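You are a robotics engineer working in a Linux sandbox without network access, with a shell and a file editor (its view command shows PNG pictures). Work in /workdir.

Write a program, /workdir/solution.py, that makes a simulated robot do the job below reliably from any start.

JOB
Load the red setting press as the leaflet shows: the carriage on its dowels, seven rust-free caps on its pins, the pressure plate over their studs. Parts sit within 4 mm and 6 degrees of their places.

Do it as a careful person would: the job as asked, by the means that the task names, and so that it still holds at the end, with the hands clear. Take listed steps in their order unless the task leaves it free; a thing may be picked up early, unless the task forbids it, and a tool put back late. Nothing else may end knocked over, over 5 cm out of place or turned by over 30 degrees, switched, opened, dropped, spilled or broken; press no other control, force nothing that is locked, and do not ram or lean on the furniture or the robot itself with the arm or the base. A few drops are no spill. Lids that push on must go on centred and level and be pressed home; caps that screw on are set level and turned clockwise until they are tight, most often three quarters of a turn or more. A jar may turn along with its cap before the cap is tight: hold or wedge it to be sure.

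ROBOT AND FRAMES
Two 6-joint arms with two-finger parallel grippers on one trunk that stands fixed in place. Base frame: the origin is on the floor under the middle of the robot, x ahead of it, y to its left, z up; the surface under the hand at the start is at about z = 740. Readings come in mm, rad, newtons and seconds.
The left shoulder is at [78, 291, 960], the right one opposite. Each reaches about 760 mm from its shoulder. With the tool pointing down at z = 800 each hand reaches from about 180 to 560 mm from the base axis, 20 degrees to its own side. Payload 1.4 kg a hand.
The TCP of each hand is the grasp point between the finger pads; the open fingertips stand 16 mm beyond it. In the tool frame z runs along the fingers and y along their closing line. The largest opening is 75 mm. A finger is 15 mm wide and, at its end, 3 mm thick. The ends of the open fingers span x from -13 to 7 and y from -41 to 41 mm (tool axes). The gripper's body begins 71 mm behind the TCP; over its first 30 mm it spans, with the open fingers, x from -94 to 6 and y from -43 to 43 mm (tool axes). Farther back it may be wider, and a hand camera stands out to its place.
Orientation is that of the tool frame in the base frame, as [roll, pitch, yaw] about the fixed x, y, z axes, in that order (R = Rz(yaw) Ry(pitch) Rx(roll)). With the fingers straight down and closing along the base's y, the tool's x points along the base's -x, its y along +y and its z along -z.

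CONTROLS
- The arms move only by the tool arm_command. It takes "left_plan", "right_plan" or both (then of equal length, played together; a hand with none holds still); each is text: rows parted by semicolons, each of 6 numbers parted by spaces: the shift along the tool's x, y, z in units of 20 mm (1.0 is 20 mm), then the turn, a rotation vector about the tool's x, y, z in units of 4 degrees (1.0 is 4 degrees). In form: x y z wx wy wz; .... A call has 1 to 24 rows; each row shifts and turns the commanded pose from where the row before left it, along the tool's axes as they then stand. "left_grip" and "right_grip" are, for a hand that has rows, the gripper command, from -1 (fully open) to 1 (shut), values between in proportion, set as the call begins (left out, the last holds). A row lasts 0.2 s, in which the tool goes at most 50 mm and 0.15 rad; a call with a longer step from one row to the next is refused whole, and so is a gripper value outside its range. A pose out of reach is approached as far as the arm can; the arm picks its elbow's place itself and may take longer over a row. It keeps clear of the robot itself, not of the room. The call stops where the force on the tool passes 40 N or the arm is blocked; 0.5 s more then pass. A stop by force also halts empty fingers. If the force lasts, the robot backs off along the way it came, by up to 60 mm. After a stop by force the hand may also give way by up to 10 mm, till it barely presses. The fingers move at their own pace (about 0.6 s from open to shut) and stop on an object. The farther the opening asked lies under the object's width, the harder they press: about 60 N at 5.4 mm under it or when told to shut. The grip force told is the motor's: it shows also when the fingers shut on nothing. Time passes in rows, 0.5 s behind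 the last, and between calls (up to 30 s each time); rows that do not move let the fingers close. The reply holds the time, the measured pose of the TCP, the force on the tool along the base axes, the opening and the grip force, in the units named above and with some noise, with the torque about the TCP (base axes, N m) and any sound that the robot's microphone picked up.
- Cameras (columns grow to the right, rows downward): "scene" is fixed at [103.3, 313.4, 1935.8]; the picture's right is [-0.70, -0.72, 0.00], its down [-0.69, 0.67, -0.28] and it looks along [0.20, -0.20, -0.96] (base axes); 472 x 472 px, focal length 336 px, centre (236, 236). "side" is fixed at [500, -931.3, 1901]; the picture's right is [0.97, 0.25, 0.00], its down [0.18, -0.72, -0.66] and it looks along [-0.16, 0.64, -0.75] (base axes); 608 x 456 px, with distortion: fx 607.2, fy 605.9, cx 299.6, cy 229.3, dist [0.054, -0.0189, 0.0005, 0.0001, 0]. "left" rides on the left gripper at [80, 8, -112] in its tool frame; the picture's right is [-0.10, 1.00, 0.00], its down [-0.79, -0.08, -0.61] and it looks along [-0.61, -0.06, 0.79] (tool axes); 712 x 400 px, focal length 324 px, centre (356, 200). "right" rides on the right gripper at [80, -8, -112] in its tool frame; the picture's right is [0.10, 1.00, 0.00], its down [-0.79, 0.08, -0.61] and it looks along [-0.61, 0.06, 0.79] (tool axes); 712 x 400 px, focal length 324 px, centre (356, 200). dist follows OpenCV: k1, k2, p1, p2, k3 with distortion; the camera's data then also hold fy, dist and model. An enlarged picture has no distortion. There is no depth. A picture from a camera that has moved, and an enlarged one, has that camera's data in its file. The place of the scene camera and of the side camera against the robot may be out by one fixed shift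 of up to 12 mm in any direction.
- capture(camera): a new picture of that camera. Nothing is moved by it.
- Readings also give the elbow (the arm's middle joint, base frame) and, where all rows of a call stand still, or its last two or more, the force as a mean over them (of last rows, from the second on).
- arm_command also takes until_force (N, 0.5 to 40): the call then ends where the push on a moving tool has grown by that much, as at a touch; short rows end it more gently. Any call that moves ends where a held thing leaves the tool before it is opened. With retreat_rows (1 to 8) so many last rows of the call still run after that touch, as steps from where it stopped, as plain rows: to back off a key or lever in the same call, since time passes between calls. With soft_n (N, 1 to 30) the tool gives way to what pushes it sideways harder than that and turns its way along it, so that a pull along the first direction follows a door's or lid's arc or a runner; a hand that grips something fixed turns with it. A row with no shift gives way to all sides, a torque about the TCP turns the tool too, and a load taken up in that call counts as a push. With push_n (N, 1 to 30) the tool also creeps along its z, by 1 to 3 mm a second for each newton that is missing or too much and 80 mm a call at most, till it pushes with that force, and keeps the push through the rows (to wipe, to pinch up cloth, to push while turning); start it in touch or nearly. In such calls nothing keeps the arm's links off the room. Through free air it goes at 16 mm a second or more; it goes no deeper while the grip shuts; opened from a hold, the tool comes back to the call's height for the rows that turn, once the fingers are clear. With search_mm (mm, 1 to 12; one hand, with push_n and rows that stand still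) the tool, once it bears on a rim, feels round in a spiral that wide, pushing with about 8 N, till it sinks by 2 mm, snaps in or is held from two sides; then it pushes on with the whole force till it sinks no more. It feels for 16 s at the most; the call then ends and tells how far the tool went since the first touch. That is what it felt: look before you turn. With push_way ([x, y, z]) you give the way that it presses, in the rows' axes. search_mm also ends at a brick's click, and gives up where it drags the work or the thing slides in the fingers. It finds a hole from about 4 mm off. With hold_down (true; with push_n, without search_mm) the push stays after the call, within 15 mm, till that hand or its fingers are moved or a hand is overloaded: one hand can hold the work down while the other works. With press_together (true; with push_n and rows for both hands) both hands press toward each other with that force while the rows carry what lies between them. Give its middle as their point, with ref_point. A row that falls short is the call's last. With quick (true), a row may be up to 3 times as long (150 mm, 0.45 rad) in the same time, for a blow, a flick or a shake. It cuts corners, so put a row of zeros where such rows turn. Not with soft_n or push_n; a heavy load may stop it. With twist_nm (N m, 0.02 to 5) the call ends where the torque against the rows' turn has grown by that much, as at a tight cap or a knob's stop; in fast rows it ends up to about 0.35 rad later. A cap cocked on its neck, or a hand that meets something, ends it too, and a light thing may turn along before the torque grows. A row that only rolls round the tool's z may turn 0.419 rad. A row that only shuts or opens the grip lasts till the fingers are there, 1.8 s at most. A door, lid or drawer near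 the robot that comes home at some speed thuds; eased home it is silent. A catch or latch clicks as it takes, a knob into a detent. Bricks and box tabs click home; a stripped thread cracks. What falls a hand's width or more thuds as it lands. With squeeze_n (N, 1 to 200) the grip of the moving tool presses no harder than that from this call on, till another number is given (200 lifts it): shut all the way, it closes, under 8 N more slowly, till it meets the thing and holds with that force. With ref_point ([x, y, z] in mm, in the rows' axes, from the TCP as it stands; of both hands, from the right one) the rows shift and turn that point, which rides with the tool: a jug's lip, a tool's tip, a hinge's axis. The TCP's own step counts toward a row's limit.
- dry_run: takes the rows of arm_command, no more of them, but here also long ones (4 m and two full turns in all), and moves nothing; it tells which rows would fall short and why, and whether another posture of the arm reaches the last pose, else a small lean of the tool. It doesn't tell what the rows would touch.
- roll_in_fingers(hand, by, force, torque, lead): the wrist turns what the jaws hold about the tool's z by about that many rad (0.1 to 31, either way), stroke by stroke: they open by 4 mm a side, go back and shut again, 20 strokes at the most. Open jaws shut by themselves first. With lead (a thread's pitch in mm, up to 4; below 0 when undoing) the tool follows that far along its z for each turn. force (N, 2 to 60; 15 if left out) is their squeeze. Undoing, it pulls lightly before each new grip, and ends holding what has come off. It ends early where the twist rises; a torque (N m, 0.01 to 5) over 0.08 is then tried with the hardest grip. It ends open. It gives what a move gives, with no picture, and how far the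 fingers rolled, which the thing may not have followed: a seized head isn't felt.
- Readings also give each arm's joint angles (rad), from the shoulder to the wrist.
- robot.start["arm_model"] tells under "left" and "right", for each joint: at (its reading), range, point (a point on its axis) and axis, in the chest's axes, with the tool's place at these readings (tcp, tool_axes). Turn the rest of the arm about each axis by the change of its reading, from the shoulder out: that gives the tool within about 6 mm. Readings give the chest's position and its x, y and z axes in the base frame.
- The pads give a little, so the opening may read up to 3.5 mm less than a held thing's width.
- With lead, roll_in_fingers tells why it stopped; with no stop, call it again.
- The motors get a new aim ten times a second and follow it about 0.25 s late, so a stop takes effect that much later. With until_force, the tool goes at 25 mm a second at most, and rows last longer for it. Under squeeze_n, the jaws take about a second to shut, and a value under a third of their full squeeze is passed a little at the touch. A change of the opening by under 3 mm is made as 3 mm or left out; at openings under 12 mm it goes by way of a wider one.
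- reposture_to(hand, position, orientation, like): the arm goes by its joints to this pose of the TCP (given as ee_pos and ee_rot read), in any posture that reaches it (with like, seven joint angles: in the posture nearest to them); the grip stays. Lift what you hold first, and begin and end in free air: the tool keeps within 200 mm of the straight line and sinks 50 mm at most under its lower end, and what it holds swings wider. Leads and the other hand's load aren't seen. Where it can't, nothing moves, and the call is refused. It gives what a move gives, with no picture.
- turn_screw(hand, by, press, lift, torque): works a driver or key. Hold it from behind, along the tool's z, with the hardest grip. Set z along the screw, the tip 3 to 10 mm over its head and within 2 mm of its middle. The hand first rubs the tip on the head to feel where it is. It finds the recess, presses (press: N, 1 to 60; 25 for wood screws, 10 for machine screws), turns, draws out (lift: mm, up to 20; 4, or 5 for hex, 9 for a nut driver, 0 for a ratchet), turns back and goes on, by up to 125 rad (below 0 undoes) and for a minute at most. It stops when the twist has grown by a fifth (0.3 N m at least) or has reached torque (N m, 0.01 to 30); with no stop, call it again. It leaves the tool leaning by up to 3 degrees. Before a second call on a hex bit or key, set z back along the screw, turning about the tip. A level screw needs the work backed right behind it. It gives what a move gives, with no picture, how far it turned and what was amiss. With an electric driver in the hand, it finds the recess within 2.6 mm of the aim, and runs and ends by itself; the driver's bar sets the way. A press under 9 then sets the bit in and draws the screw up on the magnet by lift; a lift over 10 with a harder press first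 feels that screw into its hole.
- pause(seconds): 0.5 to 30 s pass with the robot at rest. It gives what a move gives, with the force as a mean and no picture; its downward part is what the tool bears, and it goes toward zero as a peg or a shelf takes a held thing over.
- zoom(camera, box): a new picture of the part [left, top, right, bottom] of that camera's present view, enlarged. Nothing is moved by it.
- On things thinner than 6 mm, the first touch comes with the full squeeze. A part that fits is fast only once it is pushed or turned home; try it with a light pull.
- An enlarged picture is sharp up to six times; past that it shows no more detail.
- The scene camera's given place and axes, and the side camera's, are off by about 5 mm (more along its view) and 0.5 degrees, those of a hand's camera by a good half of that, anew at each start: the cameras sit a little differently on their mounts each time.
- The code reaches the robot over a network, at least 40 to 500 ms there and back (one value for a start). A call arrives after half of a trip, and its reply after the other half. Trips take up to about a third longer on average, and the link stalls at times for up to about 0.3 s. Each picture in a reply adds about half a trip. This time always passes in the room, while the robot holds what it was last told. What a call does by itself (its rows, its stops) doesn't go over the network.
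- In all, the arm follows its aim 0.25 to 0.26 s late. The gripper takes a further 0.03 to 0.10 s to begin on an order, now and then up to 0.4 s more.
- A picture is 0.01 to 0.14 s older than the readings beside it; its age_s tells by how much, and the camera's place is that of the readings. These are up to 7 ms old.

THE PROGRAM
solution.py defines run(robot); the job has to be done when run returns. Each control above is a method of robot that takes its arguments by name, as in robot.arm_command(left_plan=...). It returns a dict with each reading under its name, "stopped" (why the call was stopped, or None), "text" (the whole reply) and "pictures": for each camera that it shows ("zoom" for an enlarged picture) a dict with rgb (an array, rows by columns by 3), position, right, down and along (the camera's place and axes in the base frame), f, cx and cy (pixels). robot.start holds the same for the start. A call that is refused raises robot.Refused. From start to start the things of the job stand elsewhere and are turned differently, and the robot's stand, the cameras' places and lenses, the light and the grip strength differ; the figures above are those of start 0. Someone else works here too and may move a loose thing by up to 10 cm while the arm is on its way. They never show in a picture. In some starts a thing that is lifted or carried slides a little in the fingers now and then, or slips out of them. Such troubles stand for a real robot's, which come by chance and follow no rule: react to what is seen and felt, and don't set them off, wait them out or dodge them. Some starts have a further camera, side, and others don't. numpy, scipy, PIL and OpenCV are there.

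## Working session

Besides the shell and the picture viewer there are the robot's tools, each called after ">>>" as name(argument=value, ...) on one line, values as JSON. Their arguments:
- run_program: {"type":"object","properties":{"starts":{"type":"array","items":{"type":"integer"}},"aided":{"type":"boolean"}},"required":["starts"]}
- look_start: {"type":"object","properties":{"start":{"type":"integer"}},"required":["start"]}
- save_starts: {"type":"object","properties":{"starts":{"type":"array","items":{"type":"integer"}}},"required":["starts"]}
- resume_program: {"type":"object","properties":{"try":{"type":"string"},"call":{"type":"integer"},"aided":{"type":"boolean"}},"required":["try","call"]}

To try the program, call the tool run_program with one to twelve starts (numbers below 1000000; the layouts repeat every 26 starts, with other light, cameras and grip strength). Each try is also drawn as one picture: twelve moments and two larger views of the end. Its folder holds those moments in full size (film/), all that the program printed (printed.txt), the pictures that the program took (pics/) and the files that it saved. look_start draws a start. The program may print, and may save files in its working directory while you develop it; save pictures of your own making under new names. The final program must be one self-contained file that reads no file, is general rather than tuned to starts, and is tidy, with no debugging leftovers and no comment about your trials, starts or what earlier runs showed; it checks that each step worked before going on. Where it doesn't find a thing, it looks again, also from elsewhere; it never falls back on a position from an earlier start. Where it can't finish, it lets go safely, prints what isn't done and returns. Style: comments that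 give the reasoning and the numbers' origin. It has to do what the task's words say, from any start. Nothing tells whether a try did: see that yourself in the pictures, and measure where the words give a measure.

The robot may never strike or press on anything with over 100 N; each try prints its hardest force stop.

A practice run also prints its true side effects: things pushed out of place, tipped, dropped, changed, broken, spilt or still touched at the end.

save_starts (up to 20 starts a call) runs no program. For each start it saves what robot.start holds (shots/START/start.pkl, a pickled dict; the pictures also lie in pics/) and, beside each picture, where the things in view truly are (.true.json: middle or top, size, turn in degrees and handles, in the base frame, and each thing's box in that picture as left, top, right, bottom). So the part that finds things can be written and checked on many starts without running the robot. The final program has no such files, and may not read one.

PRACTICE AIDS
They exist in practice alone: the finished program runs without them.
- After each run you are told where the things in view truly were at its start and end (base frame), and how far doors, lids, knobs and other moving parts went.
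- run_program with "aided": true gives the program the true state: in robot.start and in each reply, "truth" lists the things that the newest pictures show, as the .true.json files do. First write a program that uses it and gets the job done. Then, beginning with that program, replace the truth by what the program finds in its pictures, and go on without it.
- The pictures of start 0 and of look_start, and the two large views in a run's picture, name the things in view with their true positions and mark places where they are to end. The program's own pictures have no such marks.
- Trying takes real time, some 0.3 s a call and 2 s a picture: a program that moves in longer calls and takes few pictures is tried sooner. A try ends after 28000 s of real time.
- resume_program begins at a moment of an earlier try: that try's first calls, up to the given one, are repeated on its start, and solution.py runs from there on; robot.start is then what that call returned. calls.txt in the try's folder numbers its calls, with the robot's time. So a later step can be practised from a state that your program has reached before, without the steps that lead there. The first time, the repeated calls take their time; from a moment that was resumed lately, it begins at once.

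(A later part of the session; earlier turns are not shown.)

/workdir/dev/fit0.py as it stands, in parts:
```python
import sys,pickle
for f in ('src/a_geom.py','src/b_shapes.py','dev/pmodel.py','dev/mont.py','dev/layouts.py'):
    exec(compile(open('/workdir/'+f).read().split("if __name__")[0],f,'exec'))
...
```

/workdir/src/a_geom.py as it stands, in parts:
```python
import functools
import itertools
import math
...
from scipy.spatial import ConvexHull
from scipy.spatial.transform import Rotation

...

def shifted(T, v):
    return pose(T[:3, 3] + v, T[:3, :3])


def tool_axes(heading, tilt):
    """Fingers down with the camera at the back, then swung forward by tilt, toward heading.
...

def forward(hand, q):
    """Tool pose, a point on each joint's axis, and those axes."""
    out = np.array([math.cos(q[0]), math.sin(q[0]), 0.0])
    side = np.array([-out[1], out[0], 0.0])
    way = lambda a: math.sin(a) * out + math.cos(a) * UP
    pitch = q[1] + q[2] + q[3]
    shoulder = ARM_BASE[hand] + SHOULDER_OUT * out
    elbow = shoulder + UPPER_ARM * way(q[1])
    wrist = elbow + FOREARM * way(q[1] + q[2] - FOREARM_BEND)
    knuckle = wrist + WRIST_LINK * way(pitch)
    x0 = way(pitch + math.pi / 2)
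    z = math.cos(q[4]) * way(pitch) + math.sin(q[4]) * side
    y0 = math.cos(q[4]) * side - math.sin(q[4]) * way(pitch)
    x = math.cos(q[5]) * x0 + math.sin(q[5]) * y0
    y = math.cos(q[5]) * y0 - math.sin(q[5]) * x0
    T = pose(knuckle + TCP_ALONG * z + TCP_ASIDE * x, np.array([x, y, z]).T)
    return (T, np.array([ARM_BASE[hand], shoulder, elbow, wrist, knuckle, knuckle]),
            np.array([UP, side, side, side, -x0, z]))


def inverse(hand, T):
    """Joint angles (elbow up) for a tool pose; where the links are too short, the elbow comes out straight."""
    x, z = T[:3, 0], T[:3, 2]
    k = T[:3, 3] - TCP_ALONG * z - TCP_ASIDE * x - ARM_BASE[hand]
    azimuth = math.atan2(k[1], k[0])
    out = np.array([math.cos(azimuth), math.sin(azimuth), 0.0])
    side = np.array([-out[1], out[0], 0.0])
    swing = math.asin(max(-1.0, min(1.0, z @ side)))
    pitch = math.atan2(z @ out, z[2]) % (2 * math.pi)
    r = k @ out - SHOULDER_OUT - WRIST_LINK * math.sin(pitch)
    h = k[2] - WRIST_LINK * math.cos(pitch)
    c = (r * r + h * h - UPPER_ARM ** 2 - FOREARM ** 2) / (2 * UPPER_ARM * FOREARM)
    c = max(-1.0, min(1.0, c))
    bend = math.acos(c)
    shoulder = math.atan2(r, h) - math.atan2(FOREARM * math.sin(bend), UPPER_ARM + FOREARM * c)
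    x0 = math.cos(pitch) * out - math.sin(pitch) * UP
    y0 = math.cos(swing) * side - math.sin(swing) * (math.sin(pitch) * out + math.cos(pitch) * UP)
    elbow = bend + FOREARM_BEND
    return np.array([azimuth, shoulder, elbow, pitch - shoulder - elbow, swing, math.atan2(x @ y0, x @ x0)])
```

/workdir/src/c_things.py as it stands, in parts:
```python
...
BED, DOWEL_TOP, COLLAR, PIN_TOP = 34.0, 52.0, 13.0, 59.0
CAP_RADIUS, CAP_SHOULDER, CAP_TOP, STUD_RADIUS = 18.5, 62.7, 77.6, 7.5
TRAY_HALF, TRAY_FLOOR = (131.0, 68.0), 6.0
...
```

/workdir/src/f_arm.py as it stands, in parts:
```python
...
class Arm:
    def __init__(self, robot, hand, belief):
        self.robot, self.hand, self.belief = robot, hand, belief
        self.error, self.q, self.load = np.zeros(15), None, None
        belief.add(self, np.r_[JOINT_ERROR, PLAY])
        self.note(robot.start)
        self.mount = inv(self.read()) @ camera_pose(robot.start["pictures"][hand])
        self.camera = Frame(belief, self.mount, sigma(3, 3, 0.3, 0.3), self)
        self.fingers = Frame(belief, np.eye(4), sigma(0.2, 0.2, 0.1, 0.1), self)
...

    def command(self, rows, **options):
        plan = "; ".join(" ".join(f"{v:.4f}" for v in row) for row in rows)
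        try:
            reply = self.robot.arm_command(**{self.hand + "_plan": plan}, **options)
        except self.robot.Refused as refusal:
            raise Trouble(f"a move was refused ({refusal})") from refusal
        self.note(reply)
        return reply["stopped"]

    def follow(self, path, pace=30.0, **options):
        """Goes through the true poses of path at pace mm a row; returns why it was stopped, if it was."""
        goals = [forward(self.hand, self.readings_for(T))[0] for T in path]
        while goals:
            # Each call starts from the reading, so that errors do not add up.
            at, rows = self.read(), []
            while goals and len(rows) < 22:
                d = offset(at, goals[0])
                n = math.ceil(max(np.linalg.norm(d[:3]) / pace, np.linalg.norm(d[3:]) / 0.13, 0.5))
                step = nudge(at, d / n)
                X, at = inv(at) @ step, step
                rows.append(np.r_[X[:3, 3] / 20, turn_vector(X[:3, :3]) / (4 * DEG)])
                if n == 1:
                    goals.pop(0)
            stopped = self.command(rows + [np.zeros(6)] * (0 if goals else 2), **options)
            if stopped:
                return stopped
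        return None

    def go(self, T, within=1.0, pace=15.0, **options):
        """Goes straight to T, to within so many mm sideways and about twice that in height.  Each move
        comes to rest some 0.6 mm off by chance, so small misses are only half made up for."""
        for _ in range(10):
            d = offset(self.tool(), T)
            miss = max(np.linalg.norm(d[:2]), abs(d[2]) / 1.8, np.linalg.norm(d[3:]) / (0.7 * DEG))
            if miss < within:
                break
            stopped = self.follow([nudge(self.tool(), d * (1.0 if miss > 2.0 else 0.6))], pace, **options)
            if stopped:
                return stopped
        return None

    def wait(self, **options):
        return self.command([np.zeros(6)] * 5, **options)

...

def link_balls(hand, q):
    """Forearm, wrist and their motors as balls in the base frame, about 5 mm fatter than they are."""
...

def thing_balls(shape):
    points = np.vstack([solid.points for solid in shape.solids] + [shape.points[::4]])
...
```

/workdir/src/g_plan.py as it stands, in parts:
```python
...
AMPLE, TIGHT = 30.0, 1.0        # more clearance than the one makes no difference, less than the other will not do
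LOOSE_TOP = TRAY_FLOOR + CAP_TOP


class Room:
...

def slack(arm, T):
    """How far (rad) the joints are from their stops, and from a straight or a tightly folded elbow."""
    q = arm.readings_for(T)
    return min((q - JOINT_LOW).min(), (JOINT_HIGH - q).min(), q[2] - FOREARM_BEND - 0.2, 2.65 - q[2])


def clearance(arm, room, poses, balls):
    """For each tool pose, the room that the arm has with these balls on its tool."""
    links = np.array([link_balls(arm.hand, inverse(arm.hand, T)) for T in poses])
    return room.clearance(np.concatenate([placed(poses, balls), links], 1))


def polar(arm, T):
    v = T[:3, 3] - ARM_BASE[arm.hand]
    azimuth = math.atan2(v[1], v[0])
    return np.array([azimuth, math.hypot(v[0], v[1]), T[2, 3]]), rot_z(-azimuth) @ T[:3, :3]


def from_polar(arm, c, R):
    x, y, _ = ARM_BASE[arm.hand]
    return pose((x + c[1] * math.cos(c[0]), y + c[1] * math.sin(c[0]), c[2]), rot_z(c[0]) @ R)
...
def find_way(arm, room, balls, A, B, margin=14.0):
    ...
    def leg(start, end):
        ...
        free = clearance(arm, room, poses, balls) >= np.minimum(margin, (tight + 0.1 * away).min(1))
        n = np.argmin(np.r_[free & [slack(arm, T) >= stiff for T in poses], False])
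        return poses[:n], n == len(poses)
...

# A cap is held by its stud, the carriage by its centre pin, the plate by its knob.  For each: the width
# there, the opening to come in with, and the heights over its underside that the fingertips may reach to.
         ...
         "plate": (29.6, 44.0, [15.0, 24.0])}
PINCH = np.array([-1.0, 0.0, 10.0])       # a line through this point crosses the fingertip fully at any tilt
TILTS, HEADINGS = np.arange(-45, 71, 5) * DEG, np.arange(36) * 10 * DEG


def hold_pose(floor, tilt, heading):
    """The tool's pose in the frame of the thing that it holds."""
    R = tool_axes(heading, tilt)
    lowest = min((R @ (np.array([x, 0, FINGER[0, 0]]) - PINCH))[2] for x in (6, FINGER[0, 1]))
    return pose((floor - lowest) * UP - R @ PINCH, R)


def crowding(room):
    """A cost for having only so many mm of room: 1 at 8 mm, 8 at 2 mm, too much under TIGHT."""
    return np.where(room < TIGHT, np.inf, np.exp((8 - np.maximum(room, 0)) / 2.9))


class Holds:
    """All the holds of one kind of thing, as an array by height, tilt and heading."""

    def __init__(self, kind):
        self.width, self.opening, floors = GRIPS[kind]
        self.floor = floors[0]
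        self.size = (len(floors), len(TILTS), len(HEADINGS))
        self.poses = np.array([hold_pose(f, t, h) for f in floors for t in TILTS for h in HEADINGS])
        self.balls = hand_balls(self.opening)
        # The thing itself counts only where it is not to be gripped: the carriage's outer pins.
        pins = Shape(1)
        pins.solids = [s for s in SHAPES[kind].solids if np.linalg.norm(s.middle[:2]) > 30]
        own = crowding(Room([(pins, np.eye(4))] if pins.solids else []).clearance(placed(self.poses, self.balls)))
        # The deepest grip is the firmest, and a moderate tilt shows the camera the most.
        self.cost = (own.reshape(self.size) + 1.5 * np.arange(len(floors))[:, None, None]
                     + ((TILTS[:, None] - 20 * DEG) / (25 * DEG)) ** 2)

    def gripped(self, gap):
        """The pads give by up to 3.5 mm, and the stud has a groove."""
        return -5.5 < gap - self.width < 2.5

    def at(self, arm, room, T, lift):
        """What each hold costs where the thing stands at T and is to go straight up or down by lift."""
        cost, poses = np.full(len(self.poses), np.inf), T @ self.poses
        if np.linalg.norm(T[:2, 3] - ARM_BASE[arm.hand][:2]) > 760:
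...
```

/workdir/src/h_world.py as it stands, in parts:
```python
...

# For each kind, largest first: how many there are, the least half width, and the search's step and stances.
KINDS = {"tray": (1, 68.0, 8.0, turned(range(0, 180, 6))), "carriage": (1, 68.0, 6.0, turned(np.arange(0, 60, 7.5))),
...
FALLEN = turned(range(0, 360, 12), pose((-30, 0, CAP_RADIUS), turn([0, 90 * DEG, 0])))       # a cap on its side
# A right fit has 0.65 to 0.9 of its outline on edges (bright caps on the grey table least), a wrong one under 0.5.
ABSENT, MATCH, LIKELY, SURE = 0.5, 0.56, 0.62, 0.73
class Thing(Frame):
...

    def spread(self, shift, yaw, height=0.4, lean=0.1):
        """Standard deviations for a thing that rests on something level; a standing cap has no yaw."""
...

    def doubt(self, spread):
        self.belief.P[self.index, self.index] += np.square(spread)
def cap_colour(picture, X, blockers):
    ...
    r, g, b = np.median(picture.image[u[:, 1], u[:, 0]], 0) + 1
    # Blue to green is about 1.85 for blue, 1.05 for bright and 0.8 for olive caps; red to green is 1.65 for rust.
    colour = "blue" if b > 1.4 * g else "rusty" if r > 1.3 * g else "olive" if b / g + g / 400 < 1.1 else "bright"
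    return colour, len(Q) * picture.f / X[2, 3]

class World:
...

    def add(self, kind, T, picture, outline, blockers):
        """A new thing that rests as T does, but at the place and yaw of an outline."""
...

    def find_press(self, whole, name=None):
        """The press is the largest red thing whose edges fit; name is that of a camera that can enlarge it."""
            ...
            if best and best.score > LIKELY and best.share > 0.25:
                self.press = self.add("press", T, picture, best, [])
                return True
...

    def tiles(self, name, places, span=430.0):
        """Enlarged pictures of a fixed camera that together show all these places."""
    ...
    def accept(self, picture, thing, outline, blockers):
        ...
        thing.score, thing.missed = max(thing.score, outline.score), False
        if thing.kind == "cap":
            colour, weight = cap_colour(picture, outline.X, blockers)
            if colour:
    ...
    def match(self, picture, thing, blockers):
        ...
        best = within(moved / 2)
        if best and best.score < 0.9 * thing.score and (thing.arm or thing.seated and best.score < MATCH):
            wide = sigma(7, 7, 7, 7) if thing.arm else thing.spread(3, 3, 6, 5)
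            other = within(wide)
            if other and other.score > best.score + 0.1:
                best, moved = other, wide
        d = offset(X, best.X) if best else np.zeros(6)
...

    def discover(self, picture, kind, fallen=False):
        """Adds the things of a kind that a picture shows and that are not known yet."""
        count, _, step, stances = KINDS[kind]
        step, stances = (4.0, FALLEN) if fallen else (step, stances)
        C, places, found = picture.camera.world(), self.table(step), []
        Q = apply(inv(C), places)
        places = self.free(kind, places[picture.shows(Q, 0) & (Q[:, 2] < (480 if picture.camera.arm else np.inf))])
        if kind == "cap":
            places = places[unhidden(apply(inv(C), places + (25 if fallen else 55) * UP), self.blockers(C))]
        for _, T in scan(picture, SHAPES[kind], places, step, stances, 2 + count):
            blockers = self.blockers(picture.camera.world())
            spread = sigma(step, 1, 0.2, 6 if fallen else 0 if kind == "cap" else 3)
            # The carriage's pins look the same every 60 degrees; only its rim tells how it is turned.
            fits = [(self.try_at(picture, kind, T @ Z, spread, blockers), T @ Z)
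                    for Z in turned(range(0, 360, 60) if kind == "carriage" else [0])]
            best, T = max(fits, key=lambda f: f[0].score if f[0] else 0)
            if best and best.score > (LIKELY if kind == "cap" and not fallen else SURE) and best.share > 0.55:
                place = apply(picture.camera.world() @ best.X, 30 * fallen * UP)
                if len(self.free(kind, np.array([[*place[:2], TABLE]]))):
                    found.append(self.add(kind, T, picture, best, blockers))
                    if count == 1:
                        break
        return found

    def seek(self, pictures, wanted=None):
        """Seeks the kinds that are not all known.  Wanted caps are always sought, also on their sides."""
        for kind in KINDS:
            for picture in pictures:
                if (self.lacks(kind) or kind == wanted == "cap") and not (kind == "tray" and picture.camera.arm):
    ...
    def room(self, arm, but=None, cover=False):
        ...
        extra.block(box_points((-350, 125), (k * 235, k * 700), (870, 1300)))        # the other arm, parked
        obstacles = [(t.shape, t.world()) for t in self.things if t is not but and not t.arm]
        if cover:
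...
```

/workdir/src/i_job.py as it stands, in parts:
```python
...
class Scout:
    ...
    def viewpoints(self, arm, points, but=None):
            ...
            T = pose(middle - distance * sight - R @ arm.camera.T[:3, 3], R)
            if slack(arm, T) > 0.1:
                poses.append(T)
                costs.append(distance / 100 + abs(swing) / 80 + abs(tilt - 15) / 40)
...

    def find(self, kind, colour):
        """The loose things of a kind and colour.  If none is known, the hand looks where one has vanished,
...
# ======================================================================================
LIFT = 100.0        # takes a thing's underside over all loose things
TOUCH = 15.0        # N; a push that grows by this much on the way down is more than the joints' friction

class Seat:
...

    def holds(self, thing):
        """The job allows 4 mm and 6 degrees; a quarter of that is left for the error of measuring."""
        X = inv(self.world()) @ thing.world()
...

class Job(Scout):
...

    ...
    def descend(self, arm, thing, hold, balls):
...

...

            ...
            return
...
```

View /tmp/a.png

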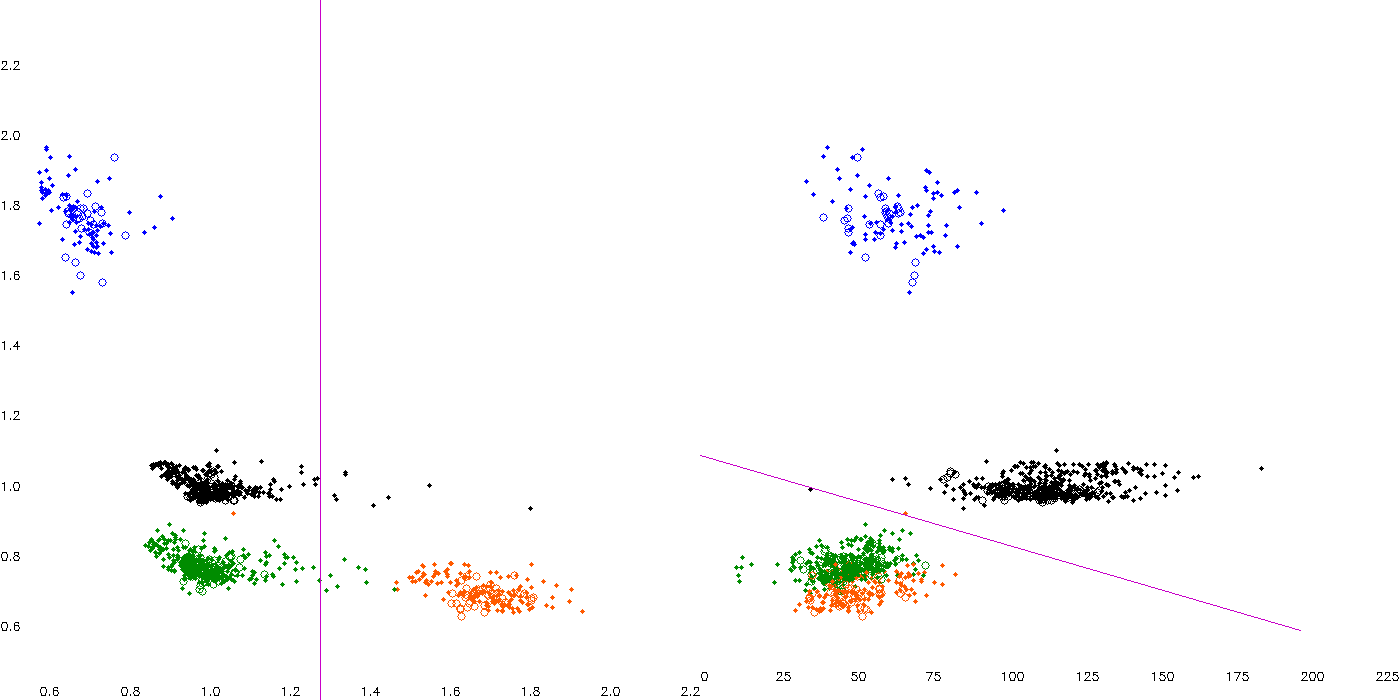

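```bash
cd /workdir && cp -r src src_v2 && cat > /tmp/ed.py <<'E'
import re
def sub(f,a,b,n=1):
    p='/workdir/src/'+f;s=open(p).read()
    assert s.count(a)>=1,(f,a[:70]);assert n!=1 or s.count(a)==1,(f,'many',a[:70])
    open(p,'w').write(s.replace(a,b))
def between(f,a,b,new):
    p='/workdir/src/'+f;s=open(p).read();i=s.index(a);j=s.index(b,i) if b else len(s)
    open(p,'w').write(s[:i]+new+s[j:])
E
cp /tmp/ed.py dev/ed.py; cat > /tmp/e1.py <<'E'
exec(open('/workdir/dev/ed.py').read())
sub('a_geom.py','''def shifted(T, v):
    return pose(T[:3, 3] + v, T[:3, :3])
''','''def shifted(T, v):
    T = np.array(T)
    T[..., :3, 3] += v
    return T
''')
between('a_geom.py','def forward(hand, q):',None,'''def forward(hand, q):
    """Tool pose, a point on each joint's axis, and those axes; q may be an array of postures."""
    q = np.moveaxis(q, -1, 0)[..., None]
    out = np.cos(q[0]) * (1, 0, 0) + np.sin(q[0]) * (0, 1, 0)
    side = np.cos(q[0]) * (0, 1, 0) - np.sin(q[0]) * (1, 0, 0)
    way = lambda a: np.sin(a) * out + np.cos(a) * UP
    pitch = q[1] + q[2] + q[3]
    base = ARM_BASE[hand] + 0 * out
    shoulder = base + SHOULDER_OUT * out
    elbow = shoulder + UPPER_ARM * way(q[1])
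    wrist = elbow + FOREARM * way(q[1] + q[2] - FOREARM_BEND)
    knuckle = wrist + WRIST_LINK * way(pitch)
    x0 = way(pitch + math.pi / 2)
    z = np.cos(q[4]) * way(pitch) + np.sin(q[4]) * side
    y0 = np.cos(q[4]) * side - np.sin(q[4]) * way(pitch)
    x = np.cos(q[5]) * x0 + np.sin(q[5]) * y0
    y = np.cos(q[5]) * y0 - np.sin(q[5]) * x0
    T = np.tile(np.eye(4), x.shape[:-1] + (1, 1))
    T[..., :3, :] = np.stack([x, y, z, knuckle + TCP_ALONG * z + TCP_ASIDE * x], -1)
    return (T, np.stack([base, shoulder, elbow, wrist, knuckle, knuckle], -2),
            np.stack([UP + 0 * out, side, side, side, -x0, z], -2))


def inverse(hand, T):
    """Joint angles (elbow up) for tool poses; where the links are too short, the elbow comes out straight."""
    x, _, z, tcp = np.moveaxis(np.asarray(T)[..., :3, :], -1, 0)
    k = tcp - TCP_ALONG * z - TCP_ASIDE * x - ARM_BASE[hand]
    azimuth = np.arctan2(k[..., 1], k[..., 0])
    outward = lambda v: v[..., 0] * np.cos(azimuth) + v[..., 1] * np.sin(azimuth)
    sideways = lambda v: v[..., 1] * np.cos(azimuth) - v[..., 0] * np.sin(azimuth)
    swing = np.arcsin(np.clip(sideways(z), -1, 1))
    pitch = np.arctan2(outward(z), z[..., 2]) % (2 * math.pi)
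    r = outward(k) - SHOULDER_OUT - WRIST_LINK * np.sin(pitch)
    h = k[..., 2] - WRIST_LINK * np.cos(pitch)
    c = np.clip((r * r + h * h - UPPER_ARM ** 2 - FOREARM ** 2) / (2 * UPPER_ARM * FOREARM), -1, 1)
    shoulder = np.arctan2(r, h) - np.arctan2(FOREARM * np.sqrt(1 - c * c), UPPER_ARM + FOREARM * c)
    elbow = np.arccos(c) + FOREARM_BEND
    roll = np.arctan2(
        np.cos(swing) * sideways(x) - np.sin(swing) * (np.sin(pitch) * outward(x) + np.cos(pitch) * x[..., 2]),
        np.cos(pitch) * outward(x) - np.sin(pitch) * x[..., 2])
    return np.stack([azimuth, shoulder, elbow, pitch - shoulder - elbow, swing, roll], -1)


''')
# ---- arm
sub('f_arm.py','''        self.note(robot.start)
''','''        self.note(robot.start)
        self.aim = self.read()        # the commanded pose, which the rows move on
''')
between('f_arm.py','    def command(self, rows','    def wait(self','''    def command(self, rows, **options):
        """Plays rows (each a pose in the frame of the one before); returns why it was stopped, if it was."""
        plan = "; ".join(" ".join(f"{v:.4f}" for v in np.r_[X[:3, 3] / 20, turn_vector(X[:3, :3]) / (4 * DEG)])
                         for X in rows)
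        try:
            reply = self.robot.arm_command(**{self.hand + "_plan": plan}, **options)
        except self.robot.Refused as refusal:
            raise Trouble(f"a move was refused ({refusal})") from refusal
        self.note(reply)
        stopped = reply["stopped"] or ("out of reach" if "out of reach" in reply["text"] else None)
        self.aim = self.read() if stopped or "push_n" in options else functools.reduce(np.matmul, rows, self.aim)
        return stopped

    def follow(self, path, pace=30.0, **options):
        """Goes through the true poses of path at pace mm a row; returns why it was stopped, if it was."""
        goals = list(forward(self.hand, self.readings_for(path))[0])
        while goals:
            # Rows reckoned from the reading keep the command's lead, which makes up for sag.  A large lead means
            # that a joint is held, though, and would throw the hand off its path once that is free; it is dropped.
            lead = offset(self.read(), self.aim)
            at, rows = self.read() if np.linalg.norm(lead * (1, 1, 1, 250, 250, 250)) < 12 else self.aim, []
            while goals and len(rows) < 22:
                d = offset(at, goals[0])
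                n = math.ceil(max(np.linalg.norm(d[:3]) / pace, np.linalg.norm(d[3:]) / 0.13, 0.5))
                rows.append(inv(at) @ nudge(at, d / n))
                at = at @ rows[-1]
                if n == 1:
                    goals.pop(0)
            stopped = self.command(rows + [np.eye(4)] * (0 if goals else 2), **options)
            if stopped:
                return stopped
        return None

    def go(self, T, within=1.0, pace=15.0, **options):
        """Goes straight to T, to within so many mm sideways and about twice that in height.  Each move
        comes to rest some 0.6 mm off by chance, so small misses are only half made up for."""
        for _ in range(10):
            d = offset(self.tool(), T)
            miss = max(np.linalg.norm(d[:2]), abs(d[2]) / 1.8, np.linalg.norm(d[3:]) / (0.7 * DEG))
            if miss < within:
                return None
            stopped = self.follow([nudge(self.tool(), d * (1.0 if miss > 2.0 else 0.6))], pace, **options)
            if stopped:
                return stopped
        return "it does not get there" if miss > within + 2 else None

''')
sub('f_arm.py','[np.zeros(6)] * 5','[np.eye(4)] * 5')
between('f_arm.py','def link_balls(hand, q):','def thing_balls','''def link_balls(points, axes):
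    """Forearm, wrist and their motors as balls, about 5 mm fatter than they are, for an array of postures."""
    _, _, elbow, wrist, knuckle, _ = np.moveaxis(points, 1, 0)
    centres = [elbow + s * (wrist - elbow) for s in np.linspace(0, 1, 7)]
    centres += [(wrist + knuckle) / 2] + [knuckle + s * axes[:, 4] for s in (0, 22, 44)]
    return np.dstack([np.stack(centres, 1), np.tile([55] + [48] * 6 + [46, 39, 39, 39], (len(points), 1))])


''')
# ---- plan
between('g_plan.py','def slack(arm, T):','def polar(','''def slack(arm, T):
    """How far (rad) the joints are from their stops, and from a straight or a tightly folded elbow.  The range
    binds the readings; the stops themselves bind the true angles, which are known to 3 degrees."""
    read, true = arm.readings_for(T), inverse(arm.hand, T)
    low, high = np.minimum(read, true - 3 * DEG), np.maximum(read, true + 3 * DEG)
    return np.minimum(np.minimum(low - JOINT_LOW, JOINT_HIGH - high).min(-1),
                      np.minimum(read[..., 2] - FOREARM_BEND - 0.2, 2.65 - read[..., 2]))


def clearance(arm, room, poses, balls):
    """For each tool pose, the room that the arm has with these balls on its tool."""
    hand, (_, points, axes) = placed(poses, balls), forward(arm.hand, inverse(arm.hand, poses))
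    # The robot keeps its hand 40 mm off the middle line of the upper arm.
    off, along = hand[..., :3] - points[:, 1:2], unit(points[:, 2:3] - points[:, 1:2])
    off -= np.clip((off * along).sum(2, keepdims=True), 0, UPPER_ARM) * along
    own = (np.linalg.norm(off, axis=2) - hand[..., 3]).min(1) - 45
    return np.minimum(own, room.clearance(np.concatenate([hand, link_balls(points, axes)], 1)))


''')
sub('g_plan.py','free & [slack(arm, T) >= stiff for T in poses]','free & (slack(arm, poses) >= stiff)')
between('g_plan.py','# A cap is held by its stud','HOOK = ','''PINCH = np.array([-1.0, 0.0, 10.0])       # a line through this point crosses the fingertip fully at any tilt
HEADINGS = np.arange(36) * 10 * DEG
SYMMETRY = {"cap": 36, "plate": 6, "carriage": 1}       # how many of the headings' turns leave a thing the same


def crowding(room):
    """A cost for having only so many mm of room: 1 at 8 mm, 8 at 2 mm, too much under TIGHT."""
    return np.where(room < TIGHT, np.inf, np.exp((8 - np.maximum(room, 0)) / 2.9))


def end_hold(floor, R):
    """A hold on an upright round part, with the fingertips down to the height floor."""
    lowest = min((R @ (np.array([x, 0, FINGER[0, 0]]) - PINCH))[2] for x in (6, FINGER[0, 1]))
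    return pose((floor - lowest) * UP - R @ PINCH, R)


def side_hold(depth, R):
    """A hold across a cap's middle, with the fingertips depth beyond its axis."""
    return pose(CAP_MIDDLE * UP - R @ (PINCH[0], 0, FINGER[0, 0] - depth), R)


class Holds:
    """All the holds on one round part of a thing: tool poses in its frame, as an array by depth, tilt and heading."""

    def __init__(self, kind, width, make, depths, tilts=range(-45, 71, 5)):
        self.kind, self.width, self.opening = kind, width, round(width + 11 if width > 20 else width + 9)
        self.size = (len(depths), len(tilts), len(HEADINGS))
        self.poses = np.array([make(d, tool_axes(h, t * DEG)) for d in depths for t in tilts for h in HEADINGS])
        self.balls = hand_balls(self.opening)
        # The thing itself counts only where it is not to be gripped: the carriage's outer pins.
        pins = Shape(1)
        pins.solids = [s for s in SHAPES[kind].solids if np.linalg.norm(s.middle[:2]) > 30]
        own = crowding(Room([(pins, np.eye(4))] if pins.solids else []).clearance(placed(self.poses, self.balls)))
        self.cost = own.reshape(self.size) + 1.5 * np.arange(len(depths))[:, None, None]      # deepest is firmest

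    def gripped(self, gap):
        """The pads give by up to 3.5 mm, and the stud has a groove."""
        return -5.5 < gap - self.width < 2.5

    def at(self, arm, room, T, lift=LIFT):
        """What each hold costs where the thing stands at T and is to go straight up or down by lift."""
        poses = T @ self.poses
        ease = np.minimum(slack(arm, poses), slack(arm, shifted(poses, lift * UP)))
        least = np.where(ease > 0.02, AMPLE, 0.0)
        for rise in np.linspace(0, lift, 3):
            i = np.flatnonzero(least >= TIGHT)
            if len(i):
                least[i] = np.minimum(least[i], clearance(arm, room, shifted(poses[i], rise * UP), self.balls))
        # A moderate forward tilt shows the camera the most.
        tilt = np.arctan2(-poses[:, 2, 0], -poses[:, 2, 2])
        return (crowding(least) + 4 * np.exp(-np.maximum(ease, 0) / 0.15)
                + ((tilt - 20 * DEG) / (35 * DEG)) ** 2).reshape(self.size)

    def any_turn(self, cost):
        """The costs at a place where the thing may be set down in any of its equal turns."""
        n = SYMMETRY[self.kind]
        return np.min([np.roll(cost, k * 36 // n, -1) for k in range(n)], 0)


# A cap is held by its stud, the carriage by its centre pin, the plate by its knob; a fallen cap also by its side.
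HOLDS = {"cap": Holds("cap", 2 * STUD_RADIUS, end_hold, [CAP_SHOULDER + 1.5]),
         "carriage": Holds("carriage", 27.4, end_hold, [17.0, 25.0]),
         "plate": Holds("plate", 29.6, end_hold, [15.0, 24.0])}
SIDE_HOLDS = Holds("cap", 2 * CAP_RADIUS, side_hold, [11.0, 6.0], [*range(-140, -39, 10), *range(40, 141, 10)])
''')
sub('g_plan.py','LOOSE_TOP = TRAY_FLOOR + CAP_TOP\n','LOOSE_TOP = TRAY_FLOOR + CAP_TOP\nLIFT = 100.0                    # takes a thing\'s underside over all loose things\n')
sub('g_plan.py','round(width + 11 if width > 20 else width + 9)','opening')
sub('g_plan.py','def __init__(self, kind, width, make, depths','def __init__(self, kind, width, opening, make, depths')
sub('g_plan.py','2 * STUD_RADIUS, end_hold','2 * STUD_RADIUS, 24.0, end_hold');sub('g_plan.py','27.4, end_hold','27.4, 39.0, end_hold');sub('g_plan.py','29.6, end_hold','29.6, 44.0, end_hold')
sub('g_plan.py','2 * CAP_RADIUS, side_hold, [11.0, 6.0], [','2 * CAP_RADIUS, 47.0, side_hold, [11.0, 6.0],\n                   [')
sub('c_things.py','CAP_RADIUS, CAP_SHOULDER, CAP_TOP, STUD_RADIUS = 18.5, 62.7, 77.6, 7.5','CAP_RADIUS, CAP_MIDDLE, CAP_SHOULDER, CAP_TOP, STUD_RADIUS = 18.5, 33.0, 62.7, 77.6, 7.5')
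E
python3 /tmp/e1.py; cat dev/t_plan.py; cat dev/layouts.py | head -30
```

```text
exec(open('/workdir/dev/env.py').read())
def make(s):
    class R: start=pickle.load(open(f'/workdir/shots/{s}/start.pkl','rb'))
    j=Job(R);w=j.world;T=truth(s);b,yaw=press(s)
    if yaw: b={7:np.array([404,-318]),17:np.array([468,-233])}[s]
    else: b=b+[-5,0]
    w.press=Thing(w.belief,'press',flat(*b,740,yaw));w.things.append(w.press);seen=set()
    for x in T:
        k=x['name'].split()[-1]
        if k in KINDS and (k,x['centre'][0]//4,x['centre'][1]//4) not in seen and not any(t.kind==k and np.linalg.norm(t.T[:2,3]-x['centre'][:2])<5 for t in w.things):
            t=Thing(w.belief,k,flat(*x['centre'][:2],x['foot_top_z'][0],(x['yaw']+90)*DEG));t.score=.9
            if k=='cap': t.votes={x['name'].split()[0].replace('corroded','rusty'):1}
            w.things.append(t)
    return j
def tl(T): return math.degrees(math.atan2(-T[2,0],-T[2,2]))
def sim(s):
    j=make(s);w=j.world;out=[];t0=time.time()
    def do(kind,col,seat):
        txt=''
        for _ in range(3):
            th=[t for t in w.things if t.kind==kind and t.colour()==col and not t.seated]
            if not th: out.append('none');return
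            P=[j.plan(t,seat) for t in th];i=int(np.argmin([p[0] for p in P]));c,a,G,goal=P[i][:4];t=th[i]
            txt+=f"{a.hand[0].upper()}{tl(t.T@G):.0f}:{c:.0f}"+('' if goal is seat else '>')
            if not np.isfinite(c): txt='INF'+str(apply(inv(w.press.T),t.T[:3,3])[:2].round().astype(int).tolist());goal=seat
            t.T=goal.world()
            if goal is seat: t.seated=True;out.append(txt);return t
    car=do('carriage',None,Seat(w.press,pose((0,0,BED)),18,LIFT))
    for col,pins in (("blue", (0,)), ("olive", (1, 5, 3)), ("bright", (6, 2, 4))):
        for p in pins: do('cap',col,Seat(car,pose((*PINS[p],COLLAR)),46,92.))
    do('plate',None,Seat(car,pose((0,0,COLLAR+CAP_SHOULDER)),15,40.))
    print(s,' '.join(out),f'{time.time()-t0:.0f}s',flush=True)
if __name__=='__main__':
    for s in map(int,sys.argv[1:]): sim(s)
import json,numpy as np
def truth(s):
    T={}
    for c in ('scene','side','left','right'):
        for x in json.load(open(f'/workdir/shots/{s}/pics/000_{c}.true.json'))['things']:
            T[(x['name'],tuple(x['centre']))]=x
    return list(T.values())
def press(s):
    t=[x for x in truth(s) if x['name']=='trial tray'][0]
    yaw=0 if abs(t['yaw']+90)<5 else -np.pi/4
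    R=np.array([[np.cos(yaw),-np.sin(yaw)],[np.sin(yaw),np.cos(yaw)]])
    c=np.array(t['centre'][:2])
    if yaw==0: c=np.array([round((c[0]-40)/50)*50+40,round((c[1]-5)/50)*50+5])
    return c+R@[20,275],yaw
if __name__=='__main__':
  L,Rr=np.array([60,300]),np.array([60,-300])
  for s in range(26):
    b,yaw=press(s);T=truth(s);R=np.array([[np.cos(yaw),-np.sin(yaw)],[np.sin(yaw),np.cos(yaw)]])
    d=lambda p:f"{np.linalg.norm(p[:2]-L):.0f}/{np.linalg.norm(p[:2]-Rr):.0f}"
    g=lambda n:[np.array(x['centre']) for x in T if n in x['name'] and 'corr' not in x['name']]
    print(s,b.round(),'bed',d(b),'car',d(g('carriage')[0]),'pl',d(g('plate')[0]),'caps',' '.join(d(p) for p in g('cap')))
  import matplotlib
```

```bash
cd /workdir && cat > /tmp/e2.py <<'E'
exec(open('/workdir/dev/ed.py').read())
f='h_world.py'
between(f,'# For each kind, largest first','# A right fit has','''def tipped(degrees):
    """A cap that leans by so much, resting on the origin."""
    R = turn([0, degrees * DEG, 0])
    points = thing_balls(SHAPES["cap"])[:, :3] @ R.T
    return pose(-points[points[:, 2] < points[:, 2].min() + 0.5].mean(0), R)


# For each kind, largest first: how many there are, the least half width, and the search's step and stances.
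KINDS = {"tray": (1, 68.0, 8.0, turned(range(0, 180, 6))), "carriage": (1, 68.0, 6.0, turned(np.arange(0, 60, 7.5))),
         "plate": (1, 68.0, 6.0, turned(range(0, 60, 10))), "cap": (8, CAP_RADIUS, 3.0, turned([0]))}
LYING = turned(range(0, 360, 30), tipped(90))
# A cap that has slipped out may come to lie, or to lean on something.
FALLEN = turned([0]) + [T for lean, step in ((22, 45), (45, 24), (68, 15), (90, 12), (110, 15))
                        for T in turned(range(0, 360, step), tipped(lean))]
''')
between(f,'    def spread(self, shift','    def doubt(','''    def fallen(self):
        return self.kind == "cap" and lean_of(self.world()) > 12 * DEG

    def spread(self, shift, yaw, height=0.4, lean=0.1):
        """Standard deviations for a thing that rests on something level; a standing cap has no yaw."""
        if self.fallen():
            return sigma(shift, max(height, shift / 3), max(lean, yaw / 2), yaw)
        return sigma(shift, height, lean, 0 if self.kind == "cap" else yaw)

''')
between(f,'    # Blue to green is about','    return colour, len','''    # Blue to green is about 1.8 for blue caps, 1.0 for bright ones and 0.75 for the others, which are darker too.
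    # Red to green is 1.7 for rust and 1.0 for olive; it is asked last, as bright caps mirror the press.
    colour = "blue" if b > 1.4 * g else "bright" if b / g + g / 400 > 1.1 else "rusty" if r > 1.36 * g else "olive"
''')
between(f,'    def add(self, kind','    def find_press','''    def add(self, kind, T, spread, picture, outline, blockers):
        """A new thing that rests as T does, as far as spread says, but at the place and yaw of an outline."""
        d = offset(T, picture.camera.world() @ outline.X)
        thing = Thing(self.belief, kind, nudge(T, d * (spread > sigma(0, 2, 1, 0))))
        thing.doubt(spread)
        self.accept(picture, thing, outline, blockers)
        self.things.append(thing)
        return thing

''')
sub(f,'self.add("press", T, picture, best, [])','self.add("press", T, sigma(30, 0, 0, 10), picture, best, [])')
sub(f,'''    def tiles(self''','''    def floors(self, places):
        """The places, raised onto what is low enough to fall on: the tray, the press's floor, the carriage."""
        room = Room([(t.shape, t.world()) for t in self.things if not t.arm])
        for _ in range(11):
            places = places + 4 * (room.each(places + 2 * UP) < 0)[:, None] * UP
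        return places[room.each(places + 2 * UP) >= 0]

    def tiles(self''')
sub(f,'''        if thing.kind == "cap":
            colour, weight''','''        if thing.kind == "cap" and not (thing.arm or thing.seated):
            colour, weight''')
sub(f,'''        if best and best.score < 0.9 * thing.score and (thing.arm or thing.seated and best.score < MATCH):
            wide = sigma(7, 7, 7, 7) if thing.arm else thing.spread(3, 3, 6, 5)
            other = within(wide)
            if other and other.score > best.score + 0.1:
''','''        if best and (thing.arm and best.merit < 0.9 * thing.score or thing.seated and best.score < MATCH):
            wide = sigma(7, 7, 7, 7) if thing.arm else thing.spread(3, 3, 6, 5)
            other = within(wide)
            if other and other.merit > best.merit + 0.07:
''')
between(f,'    def discover(self','    def seek(','''    def discover(self, picture, kind, fallen=False):
        """Adds the things of a kind that a picture shows and that are not known yet."""
        count, half, step, stances = KINDS[kind]
        step, stances = (4.0, FALLEN) if fallen else (step, stances)
        C, places, found = picture.camera.world(), self.table(step), []
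        Q = apply(inv(C), places)
        places = places[picture.shows(Q, 0) & (Q[:, 2] < (480 if picture.camera.arm else np.inf))]
        places = self.floors(places) if fallen else self.free(kind, places)
        if kind == "cap":
            places = places[unhidden(apply(inv(C), places + (25 if fallen else 55) * UP), self.blockers(C))]
        spread = sigma(step, 6, 7, 6) if fallen else sigma(step, 1, 0.2, 0 if kind == "cap" else 3)
        for _, T in scan(picture, SHAPES[kind], places, step, stances, 2 + count):
            blockers = self.blockers(picture.camera.world())
            # The carriage's pins look the same every 60 degrees; only its rim tells how it is turned.
            fits = [(self.try_at(picture, kind, T @ Z, spread, blockers), T @ Z)
                    for Z in turned(range(0, 360, 60) if kind == "carriage" else [0])]
            best, T = max(fits, key=lambda f: f[0].score if f[0] else 0)
            if not (best and best.score > (LIKELY if kind == "cap" and not fallen else SURE) and best.share > 0.55):
                continue
            middle = apply(picture.camera.world() @ best.X, [CAP_MIDDLE * UP])
            if (Room([(t.shape, t.world()) for t in self.things]).each(middle)[0] > 0.3 * half if fallen
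                    else len(self.free(kind, middle * (1, 1, 0) + TABLE * UP))):
                found.append(self.add(kind, T, spread * (4, 4, 1, 1, 1, 3), picture, best, blockers))
                if not self.lacks(kind) and (fallen or count == 1):
                    break
        return found

''')
sub(f,'nudge(T, d * (spread > sigma(0, 2, 1, 0)))','nudge(T, d * (spread > sigma(0, 2, 1, 0)))')
sub(f,'''        obstacles = [(t.shape''','''        extra.block(box_points((-108, 149), (-456, 456), (792, 878)))                # the robot keeps off its board
        obstacles = [(t.shape''')
f='i_job.py'
sub(f,"LIFT = 100.0        # takes a thing's underside over all loose things\n","")
sub(f,'''            if slack(arm, T) > 0.1:
                poses.append(T)''','''            if slack(arm, T) > 0.08:
                poses.append(T)''')
between(f,'        for _ in range(3):\n            if not views','    def find(self','''        for _ in range(3):
            if not views or thing not in self.world.things:
                break
            first = views[0]
            views = [T for T in views if np.linalg.norm(((T - first) @ arm.camera.T)[:3, 3]) > 90]
            with contextlib.suppress(Trouble):
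                self.travel(arm, first)
                if thing in self.look(arm):
                    return True
        return False

''')
sub('a_geom.py','import functools\n','import collections\nimport contextlib\nimport functools\n')
between(f,'class Job(Scout):','    # ---------------------------------------------------------------- taking','''Plan = collections.namedtuple("Plan", "cost arm holds hold goal")


class Job(Scout):
    # ---------------------------------------------------------------- planning a transfer
    def plan(self, thing, seat):
        """The arm and the hold to take a thing with, and where to: its seat, or a free spot from which another
        hold or the other arm gets it there.  A fallen cap may first have to be laid where it can be stood up."""
        ends, arms, start = HOLDS[thing.kind], self.world.arms, thing.world()
        rooms = [self.world.room(arm, thing) for arm in arms]
        costs = lambda holds, T, lift=LIFT: np.array([holds.at(arm, room, T, lift) for arm, room in zip(arms, rooms)])
        takes, plans = {}, [Plan(np.inf, None, None, None, None)]
        for holds in [ends] * (lean_of(start) < 95 * DEG) + [SIDE_HOLDS] * thing.fallen():
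            take = costs(holds, start) + holds.cost
            for arm, T in thing.tried:
                # A hold that has failed, and those within 25 degrees of it, give way to others.
                alike = ((start @ holds.poses)[:, :3, :3] * T[:3, :3]).sum((1, 2)) > 1 + 2 * math.cos(25 * DEG)
                take[arms.index(arm)] += 6 * alike.reshape(holds.size)
            if np.isfinite(take).any():
                takes[holds] = take

        def consider(goal, there, onward):
            """there: the end holds' costs at the goal; onward: what is left to pay from there."""
            for holds in takes if np.isfinite(onward) else ():
                if holds is ends or goal is not seat:
                    total = takes[holds] + holds.any_turn(there if holds is ends else costs(holds, goal.world()))
                    i, j = divmod(int(total.argmin()), len(holds.poses))
                    plans.append(Plan(total.min() + onward, arms[i], holds, holds.poses[j], goal))

        best = lambda: min(plans, key=lambda plan: plan.cost)
        leave = ends.any_turn(costs(ends, seat.world(), seat.lift))
        consider(seat, leave, 0)
        for spot in self.spots(thing) if takes and best().cost > 14 else ():
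            there, detour = costs(ends, spot.world()), 5 + np.linalg.norm((spot.world() - start)[:3, 3]) / 200
            for k in range(36 // SYMMETRY[thing.kind]):
                rolled = np.roll(there, -k, -1)
                onward = (rolled + ends.cost + leave).min() + detour
                consider(spot.moved(flat(0, 0, 0, HEADINGS[k])), rolled, onward)
            for Z in LYING if thing.fallen() and best().cost > onward + 20 else ():
                lying = costs(ends, spot.world() @ Z)
                consider(spot.moved(Z), lying, (lying + ends.cost + ends.any_turn(there)).min() + onward + 15)
        return best()

    def spots(self, thing):
        """Free spots on the table, well apart: the nearest, and those in easy reach of both arms, or of one."""
        world, half = self.world, 40.0 if thing.fallen() else KINDS[thing.kind][1]
        places, C = world.table(15.0), world.cameras["scene"].world()
        # Where the scene camera cannot see, there may stand something that is not known.
        fixed = [(shape, X, 0.0) for shape, X, _ in world.blockers(C)
                 if shape in (SHAPES["press"], SHAPES["trunk"])]
        blind = places[~unhidden(apply(inv(C), places + 40 * UP), fixed)]
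        others = Room([(t.shape, t.world()) for t in world.things if t is not thing and not t.arm]
                      + [(SHAPES["trunk"], flat(0, 0, -60))])
        inside = (np.abs(apply(inv(world.press.world()), places)[:, :2] - (-18, 52)) < np.array([198, 588]) - half)
        places = places[inside.all(1) & (others.each(places + 4 * UP, half) > 22)
                        & (cdist(places, blind).min(1, initial=np.inf) > half + 15)]
        spots, (left, right) = [], ARM_BASE.values()
        for centres, easy in ([([thing.middle()], 0)] + [([left, right], 380)] * 4
                              + [([base], easy) for base in (left, right) for easy in (260, 400, 520)]):
            if len(places):
                best = places[np.abs(cdist(places[:, :2], np.array(centres)[:, :2]) - easy).max(1).argmin()]
                spots.append(Seat(world.press, inv(world.press.world()) @ flat(*best)))
                places = places[np.linalg.norm(places - best, axis=1) > 60]
        return spots

    def best_turn(self, arm, seat, count):
        """The cost and the turn, of so many, that suit best for setting down the load as it is held now."""
        turns = np.array(turned(np.arange(count) * 360 / count))
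        cost = pose_costs(arm, self.world.room(arm), seat.world() @ turns @ inv(arm.load.T), arm.holds.balls,
                          seat.lift, leeway=1.0)
        return cost.min(), turns[cost.argmin()]

''')
sub('a_geom.py','from scipy.spatial.transform','from scipy.spatial.distance import cdist\nfrom scipy.spatial.transform')
sub(f,'''    def holds(self, thing):
        """The job allows''','''    def moved(self, X):
        return Seat(self.base, self.T @ X)

    def bears(self, thing):
        """The job allows''')
sub(f,'seat.holds(','seat.bears(',0);sub(f,'pins[pin].holds(','pins[pin].bears(')
between(f,'    def take(self','    def draw_near','''    def take(self, arm, thing, holds, hold):
        arm.open(holds.opening)
        self.descend(arm, thing, hold, holds.balls)
        arm.open(0)
        if not holds.gripped(arm.gap):
            arm.open(min(OPEN, max(holds.opening, arm.gap + 9)))
            raise Trouble(f"the fingers did not close on the {thing.kind} as they should")
        T = inv(arm.tool()) @ thing.world()
        T[1, 3] -= apply(T, apply(hold, PINCH))[1]        # the fingers centre it
        thing.put(T, sigma(1.5, 1.5, 1.5, 1.5), arm)
        arm.load, arm.holds, thing.seated = thing, holds, False
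        arm.loosen(0.0)

    def check_load(self, arm):
        """Measures how the load sits in the fingers, where it may have slid."""
        thing = arm.load
        thing.doubt(sigma(0.3, 0.3, 0.3, 0.3))
        if not arm.holds.gripped(arm.gap):
            raise Trouble(f"the {thing.kind} has slipped out")
        if thing not in self.look(arm):
            raise Trouble(f"the {thing.kind} does not show in the fingers")

''')
sub('f_arm.py','self.error, self.q, self.load = np.zeros(15), None, None','self.error, self.q = np.zeros(15), None\n        self.load = self.holds = None        # what it carries, and by which part')
sub(f,'''        arm.open(HOLDS[thing.kind].opening)
        thing.put(T if seat.depth else flat(*T[:2, 3], TABLE, yaw_of(T)), thing.spread(1.5, 1.5, 1.5, 1))''','''        arm.open(arm.holds.opening)
        thing.put(T if seat.depth or lean_of(T) > 25 * DEG else flat(*T[:2, 3], TABLE, yaw_of(T)),
                  thing.spread(1.5, 1.5, 1.5, 1))''')
sub(f,'''        options = [(*self.best_turn(arm, spot, 36), spot) for spot in self.spots(thing)]
''','''        spots = [spot.moved(Z) for spot in self.spots(thing) for Z in turned([0]) + LYING * thing.fallen()]
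        options = [(*self.best_turn(arm, spot, 36), spot) for spot in spots]
''')
between(f,'        plans = [self.plan(thing, seat) for','    def fill(','''        thing, plan = min(((thing, self.plan(thing, seat)) for thing in things),
                          key=lambda pair: pair[1].cost + 30 * max(0, SURE - pair[0].score))
        colour = thing.colour()
        if not self.inspect(plan.arm or min(self.world.arms, key=lambda arm: polar(arm, thing.world())[0][1]), thing):
            if thing in self.world.things and not thing.seated:
                self.world.forget(thing)
            raise Trouble(f"the {thing.kind} is not where it was")
        if thing.colour() != colour:
            raise Trouble("from close by the cap has another colour")
        _, arm, holds, hold, goal = self.plan(thing, seat)
        if not arm:
            if thing.kind != "plate" or thing.seated:
                raise Trouble(f"there is no hold for the {thing.kind}")
            return self.draw_near(thing)
        thing.tried.append((arm, thing.world() @ hold))
        self.use(arm)
        self.take(arm, thing, holds, hold)
        seat.thing = None
        self.rise(arm, LIFT)
        self.check_load(arm)
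        self.set_down(arm, goal)

''')
f='g_plan.py'
between(f,'    def at(self, arm, room','    def any_turn','''    def at(self, arm, room, T, lift=LIFT):
        return pose_costs(arm, room, T @ self.poses, self.balls, lift).reshape(self.size)

''')
sub(f,'''def end_hold(''','''def pose_costs(arm, room, poses, balls, lift, leeway=0.0):
    """What each tool pose costs, from which the hand is to go straight up by lift, or which it comes down to."""
    ease = np.minimum(slack(arm, poses), slack(arm, shifted(poses, lift * UP))) + 0.03 * leeway
    least = np.where(ease > 0.01, AMPLE, 0.0)
    for rise in np.linspace(0, lift, 3):
        i = np.flatnonzero(least >= TIGHT)
        if len(i):
            least[i] = np.minimum(least[i], clearance(arm, room, shifted(poses[i], rise * UP), balls) + leeway)
    tilt = np.arctan2(-poses[:, 2, 0], -poses[:, 2, 2])        # a moderate forward tilt shows the camera the most
    return crowding(least) + 3 * np.exp(-np.maximum(ease, 0) / 0.15) + ((tilt - 20 * DEG) / (35 * DEG)) ** 2


def end_hold(''')
E
python3 /tmp/e2.py && sed -i 's/c,a,G,goal=P\[i\]\[:4\];t=th\[i\]/c,a,H,G,goal=P[i];t=th[i]/; s/^            txt+=f"{a.hand/            if a: txt+=f"{a.hand/' dev/t_plan.py && (python3 dev/t_plan.py 0 1 2 3 4 5 6 7 8 9 10 11 12 & python3 dev/t_plan.py 13 14 15 16 17 18 19 20 21 22 23 24 25; wait)
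```

```text
13 L20:1 R45:1 L30:0 R35:1 L40:1 R25:0 L25:0 R45:2 L25:0 23s
0 L15:2 R25:0 L25:0 R25:1 R40:1 L25:0 R30:0 L45:1 L25:0 26s
14 L20:4 R55:3 L30:0 R30:0 R30:0 L35:1 R45:1 R60:6 L30:0 14s
1 L20:2 R45:1 L25:0 R40:1 R45:1 L30:0 L30:0 R35:1 L25:0 16s
15 L20:1 L25:0 L25:0 R40:1 R25:1 L30:0 R35:0 R45:1 L25:0 19s
2 L20:2 R50:2 L25:0 R25:0 L30:0 R30:0 R25:1 R40:2 L25:0 26s
16 L-10:9 R50:2 L30:0 R30:0 R55:2 L35:1 R40:1 R25:0 L30:0 16s
3 L15:1 R60:9 L30:0 R25:0 R30:0 L35:1 R40:1 R45:1 L25:0 19s
17 L40:12>R35:2 R25:0 R25:0 R20:0 R25:0 R25:1 R25:2 R-10:6 INF[97, 284] 26s
4 L15:2 L25:0 L25:0 L50:2 L55:2 L25:0 L20:0 L35:1 L35:1 21s
18 L15:2 R65:4 L20:1 R40:1 R50:2 L25:0 L25:0 L20:0 L20:0 26s
5 L20:1 L55:4 L25:0 L20:0 L45:2 L35:1 L40:1 L25:1 L30:0 22s
19 L20:1 R25:0 L30:0 R25:0 R35:0 R25:0 R25:1 R50:2 L25:0 19s
6 L25:9>L40:4 R35:1 R45:1 R30:0 R30:0 R40:1 R60:5 R70:7 L50:2 22s
20 L20:1 R45:1 L25:1 R40:1 R50:2 L25:0 L45:1 R50:2 L25:0 19s
7 R35:5 R50:4 R25:0 R20:0 R20:1 R25:0 R25:1 R45:5 R45:2 24s
21 L20:1 L25:0 L25:1 R55:3 R60:7 L25:0 L45:1 L45:1 L30:0 21s
8 L20:1 R40:1 L25:0 L25:0 R35:1 L25:0 L25:0 R30:0 L25:0 25s
22 L15:2 R25:0 L25:0 R30:0 R25:0 L25:0 L20:0 L45:1 L25:0 27s
9 L20:2 R45:1 L30:0 R25:0 R40:1 R25:0 R45:1 R50:2 L25:0 19s
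23 L15:3 R25:0 L25:0 R40:1 R25:3 R25:0 L10:1 R25:1 L20:0 30s
10 L20:1 L20:0 L30:0 R40:1 R50:2 L35:1 L25:1 R55:3 L20:0 26s
11 L20:1 R40:1 L30:0 L30:0 R40:1 R25:0 L25:0 R50:2 L25:0 19s
24 L15:5 R50:2 L25:0 R25:0 L30:0 R25:0 L25:0 R25:0 L25:0 26s
12 L20:1 R40:1 L30:0 R35:1 R35:1 R40:1 R55:3 R50:3 L30:0 15s
25 L15:2 R35:0 R40:1 R40:1 R45:1 L25:0 L20:0 R25:0 L20:0 20s
```

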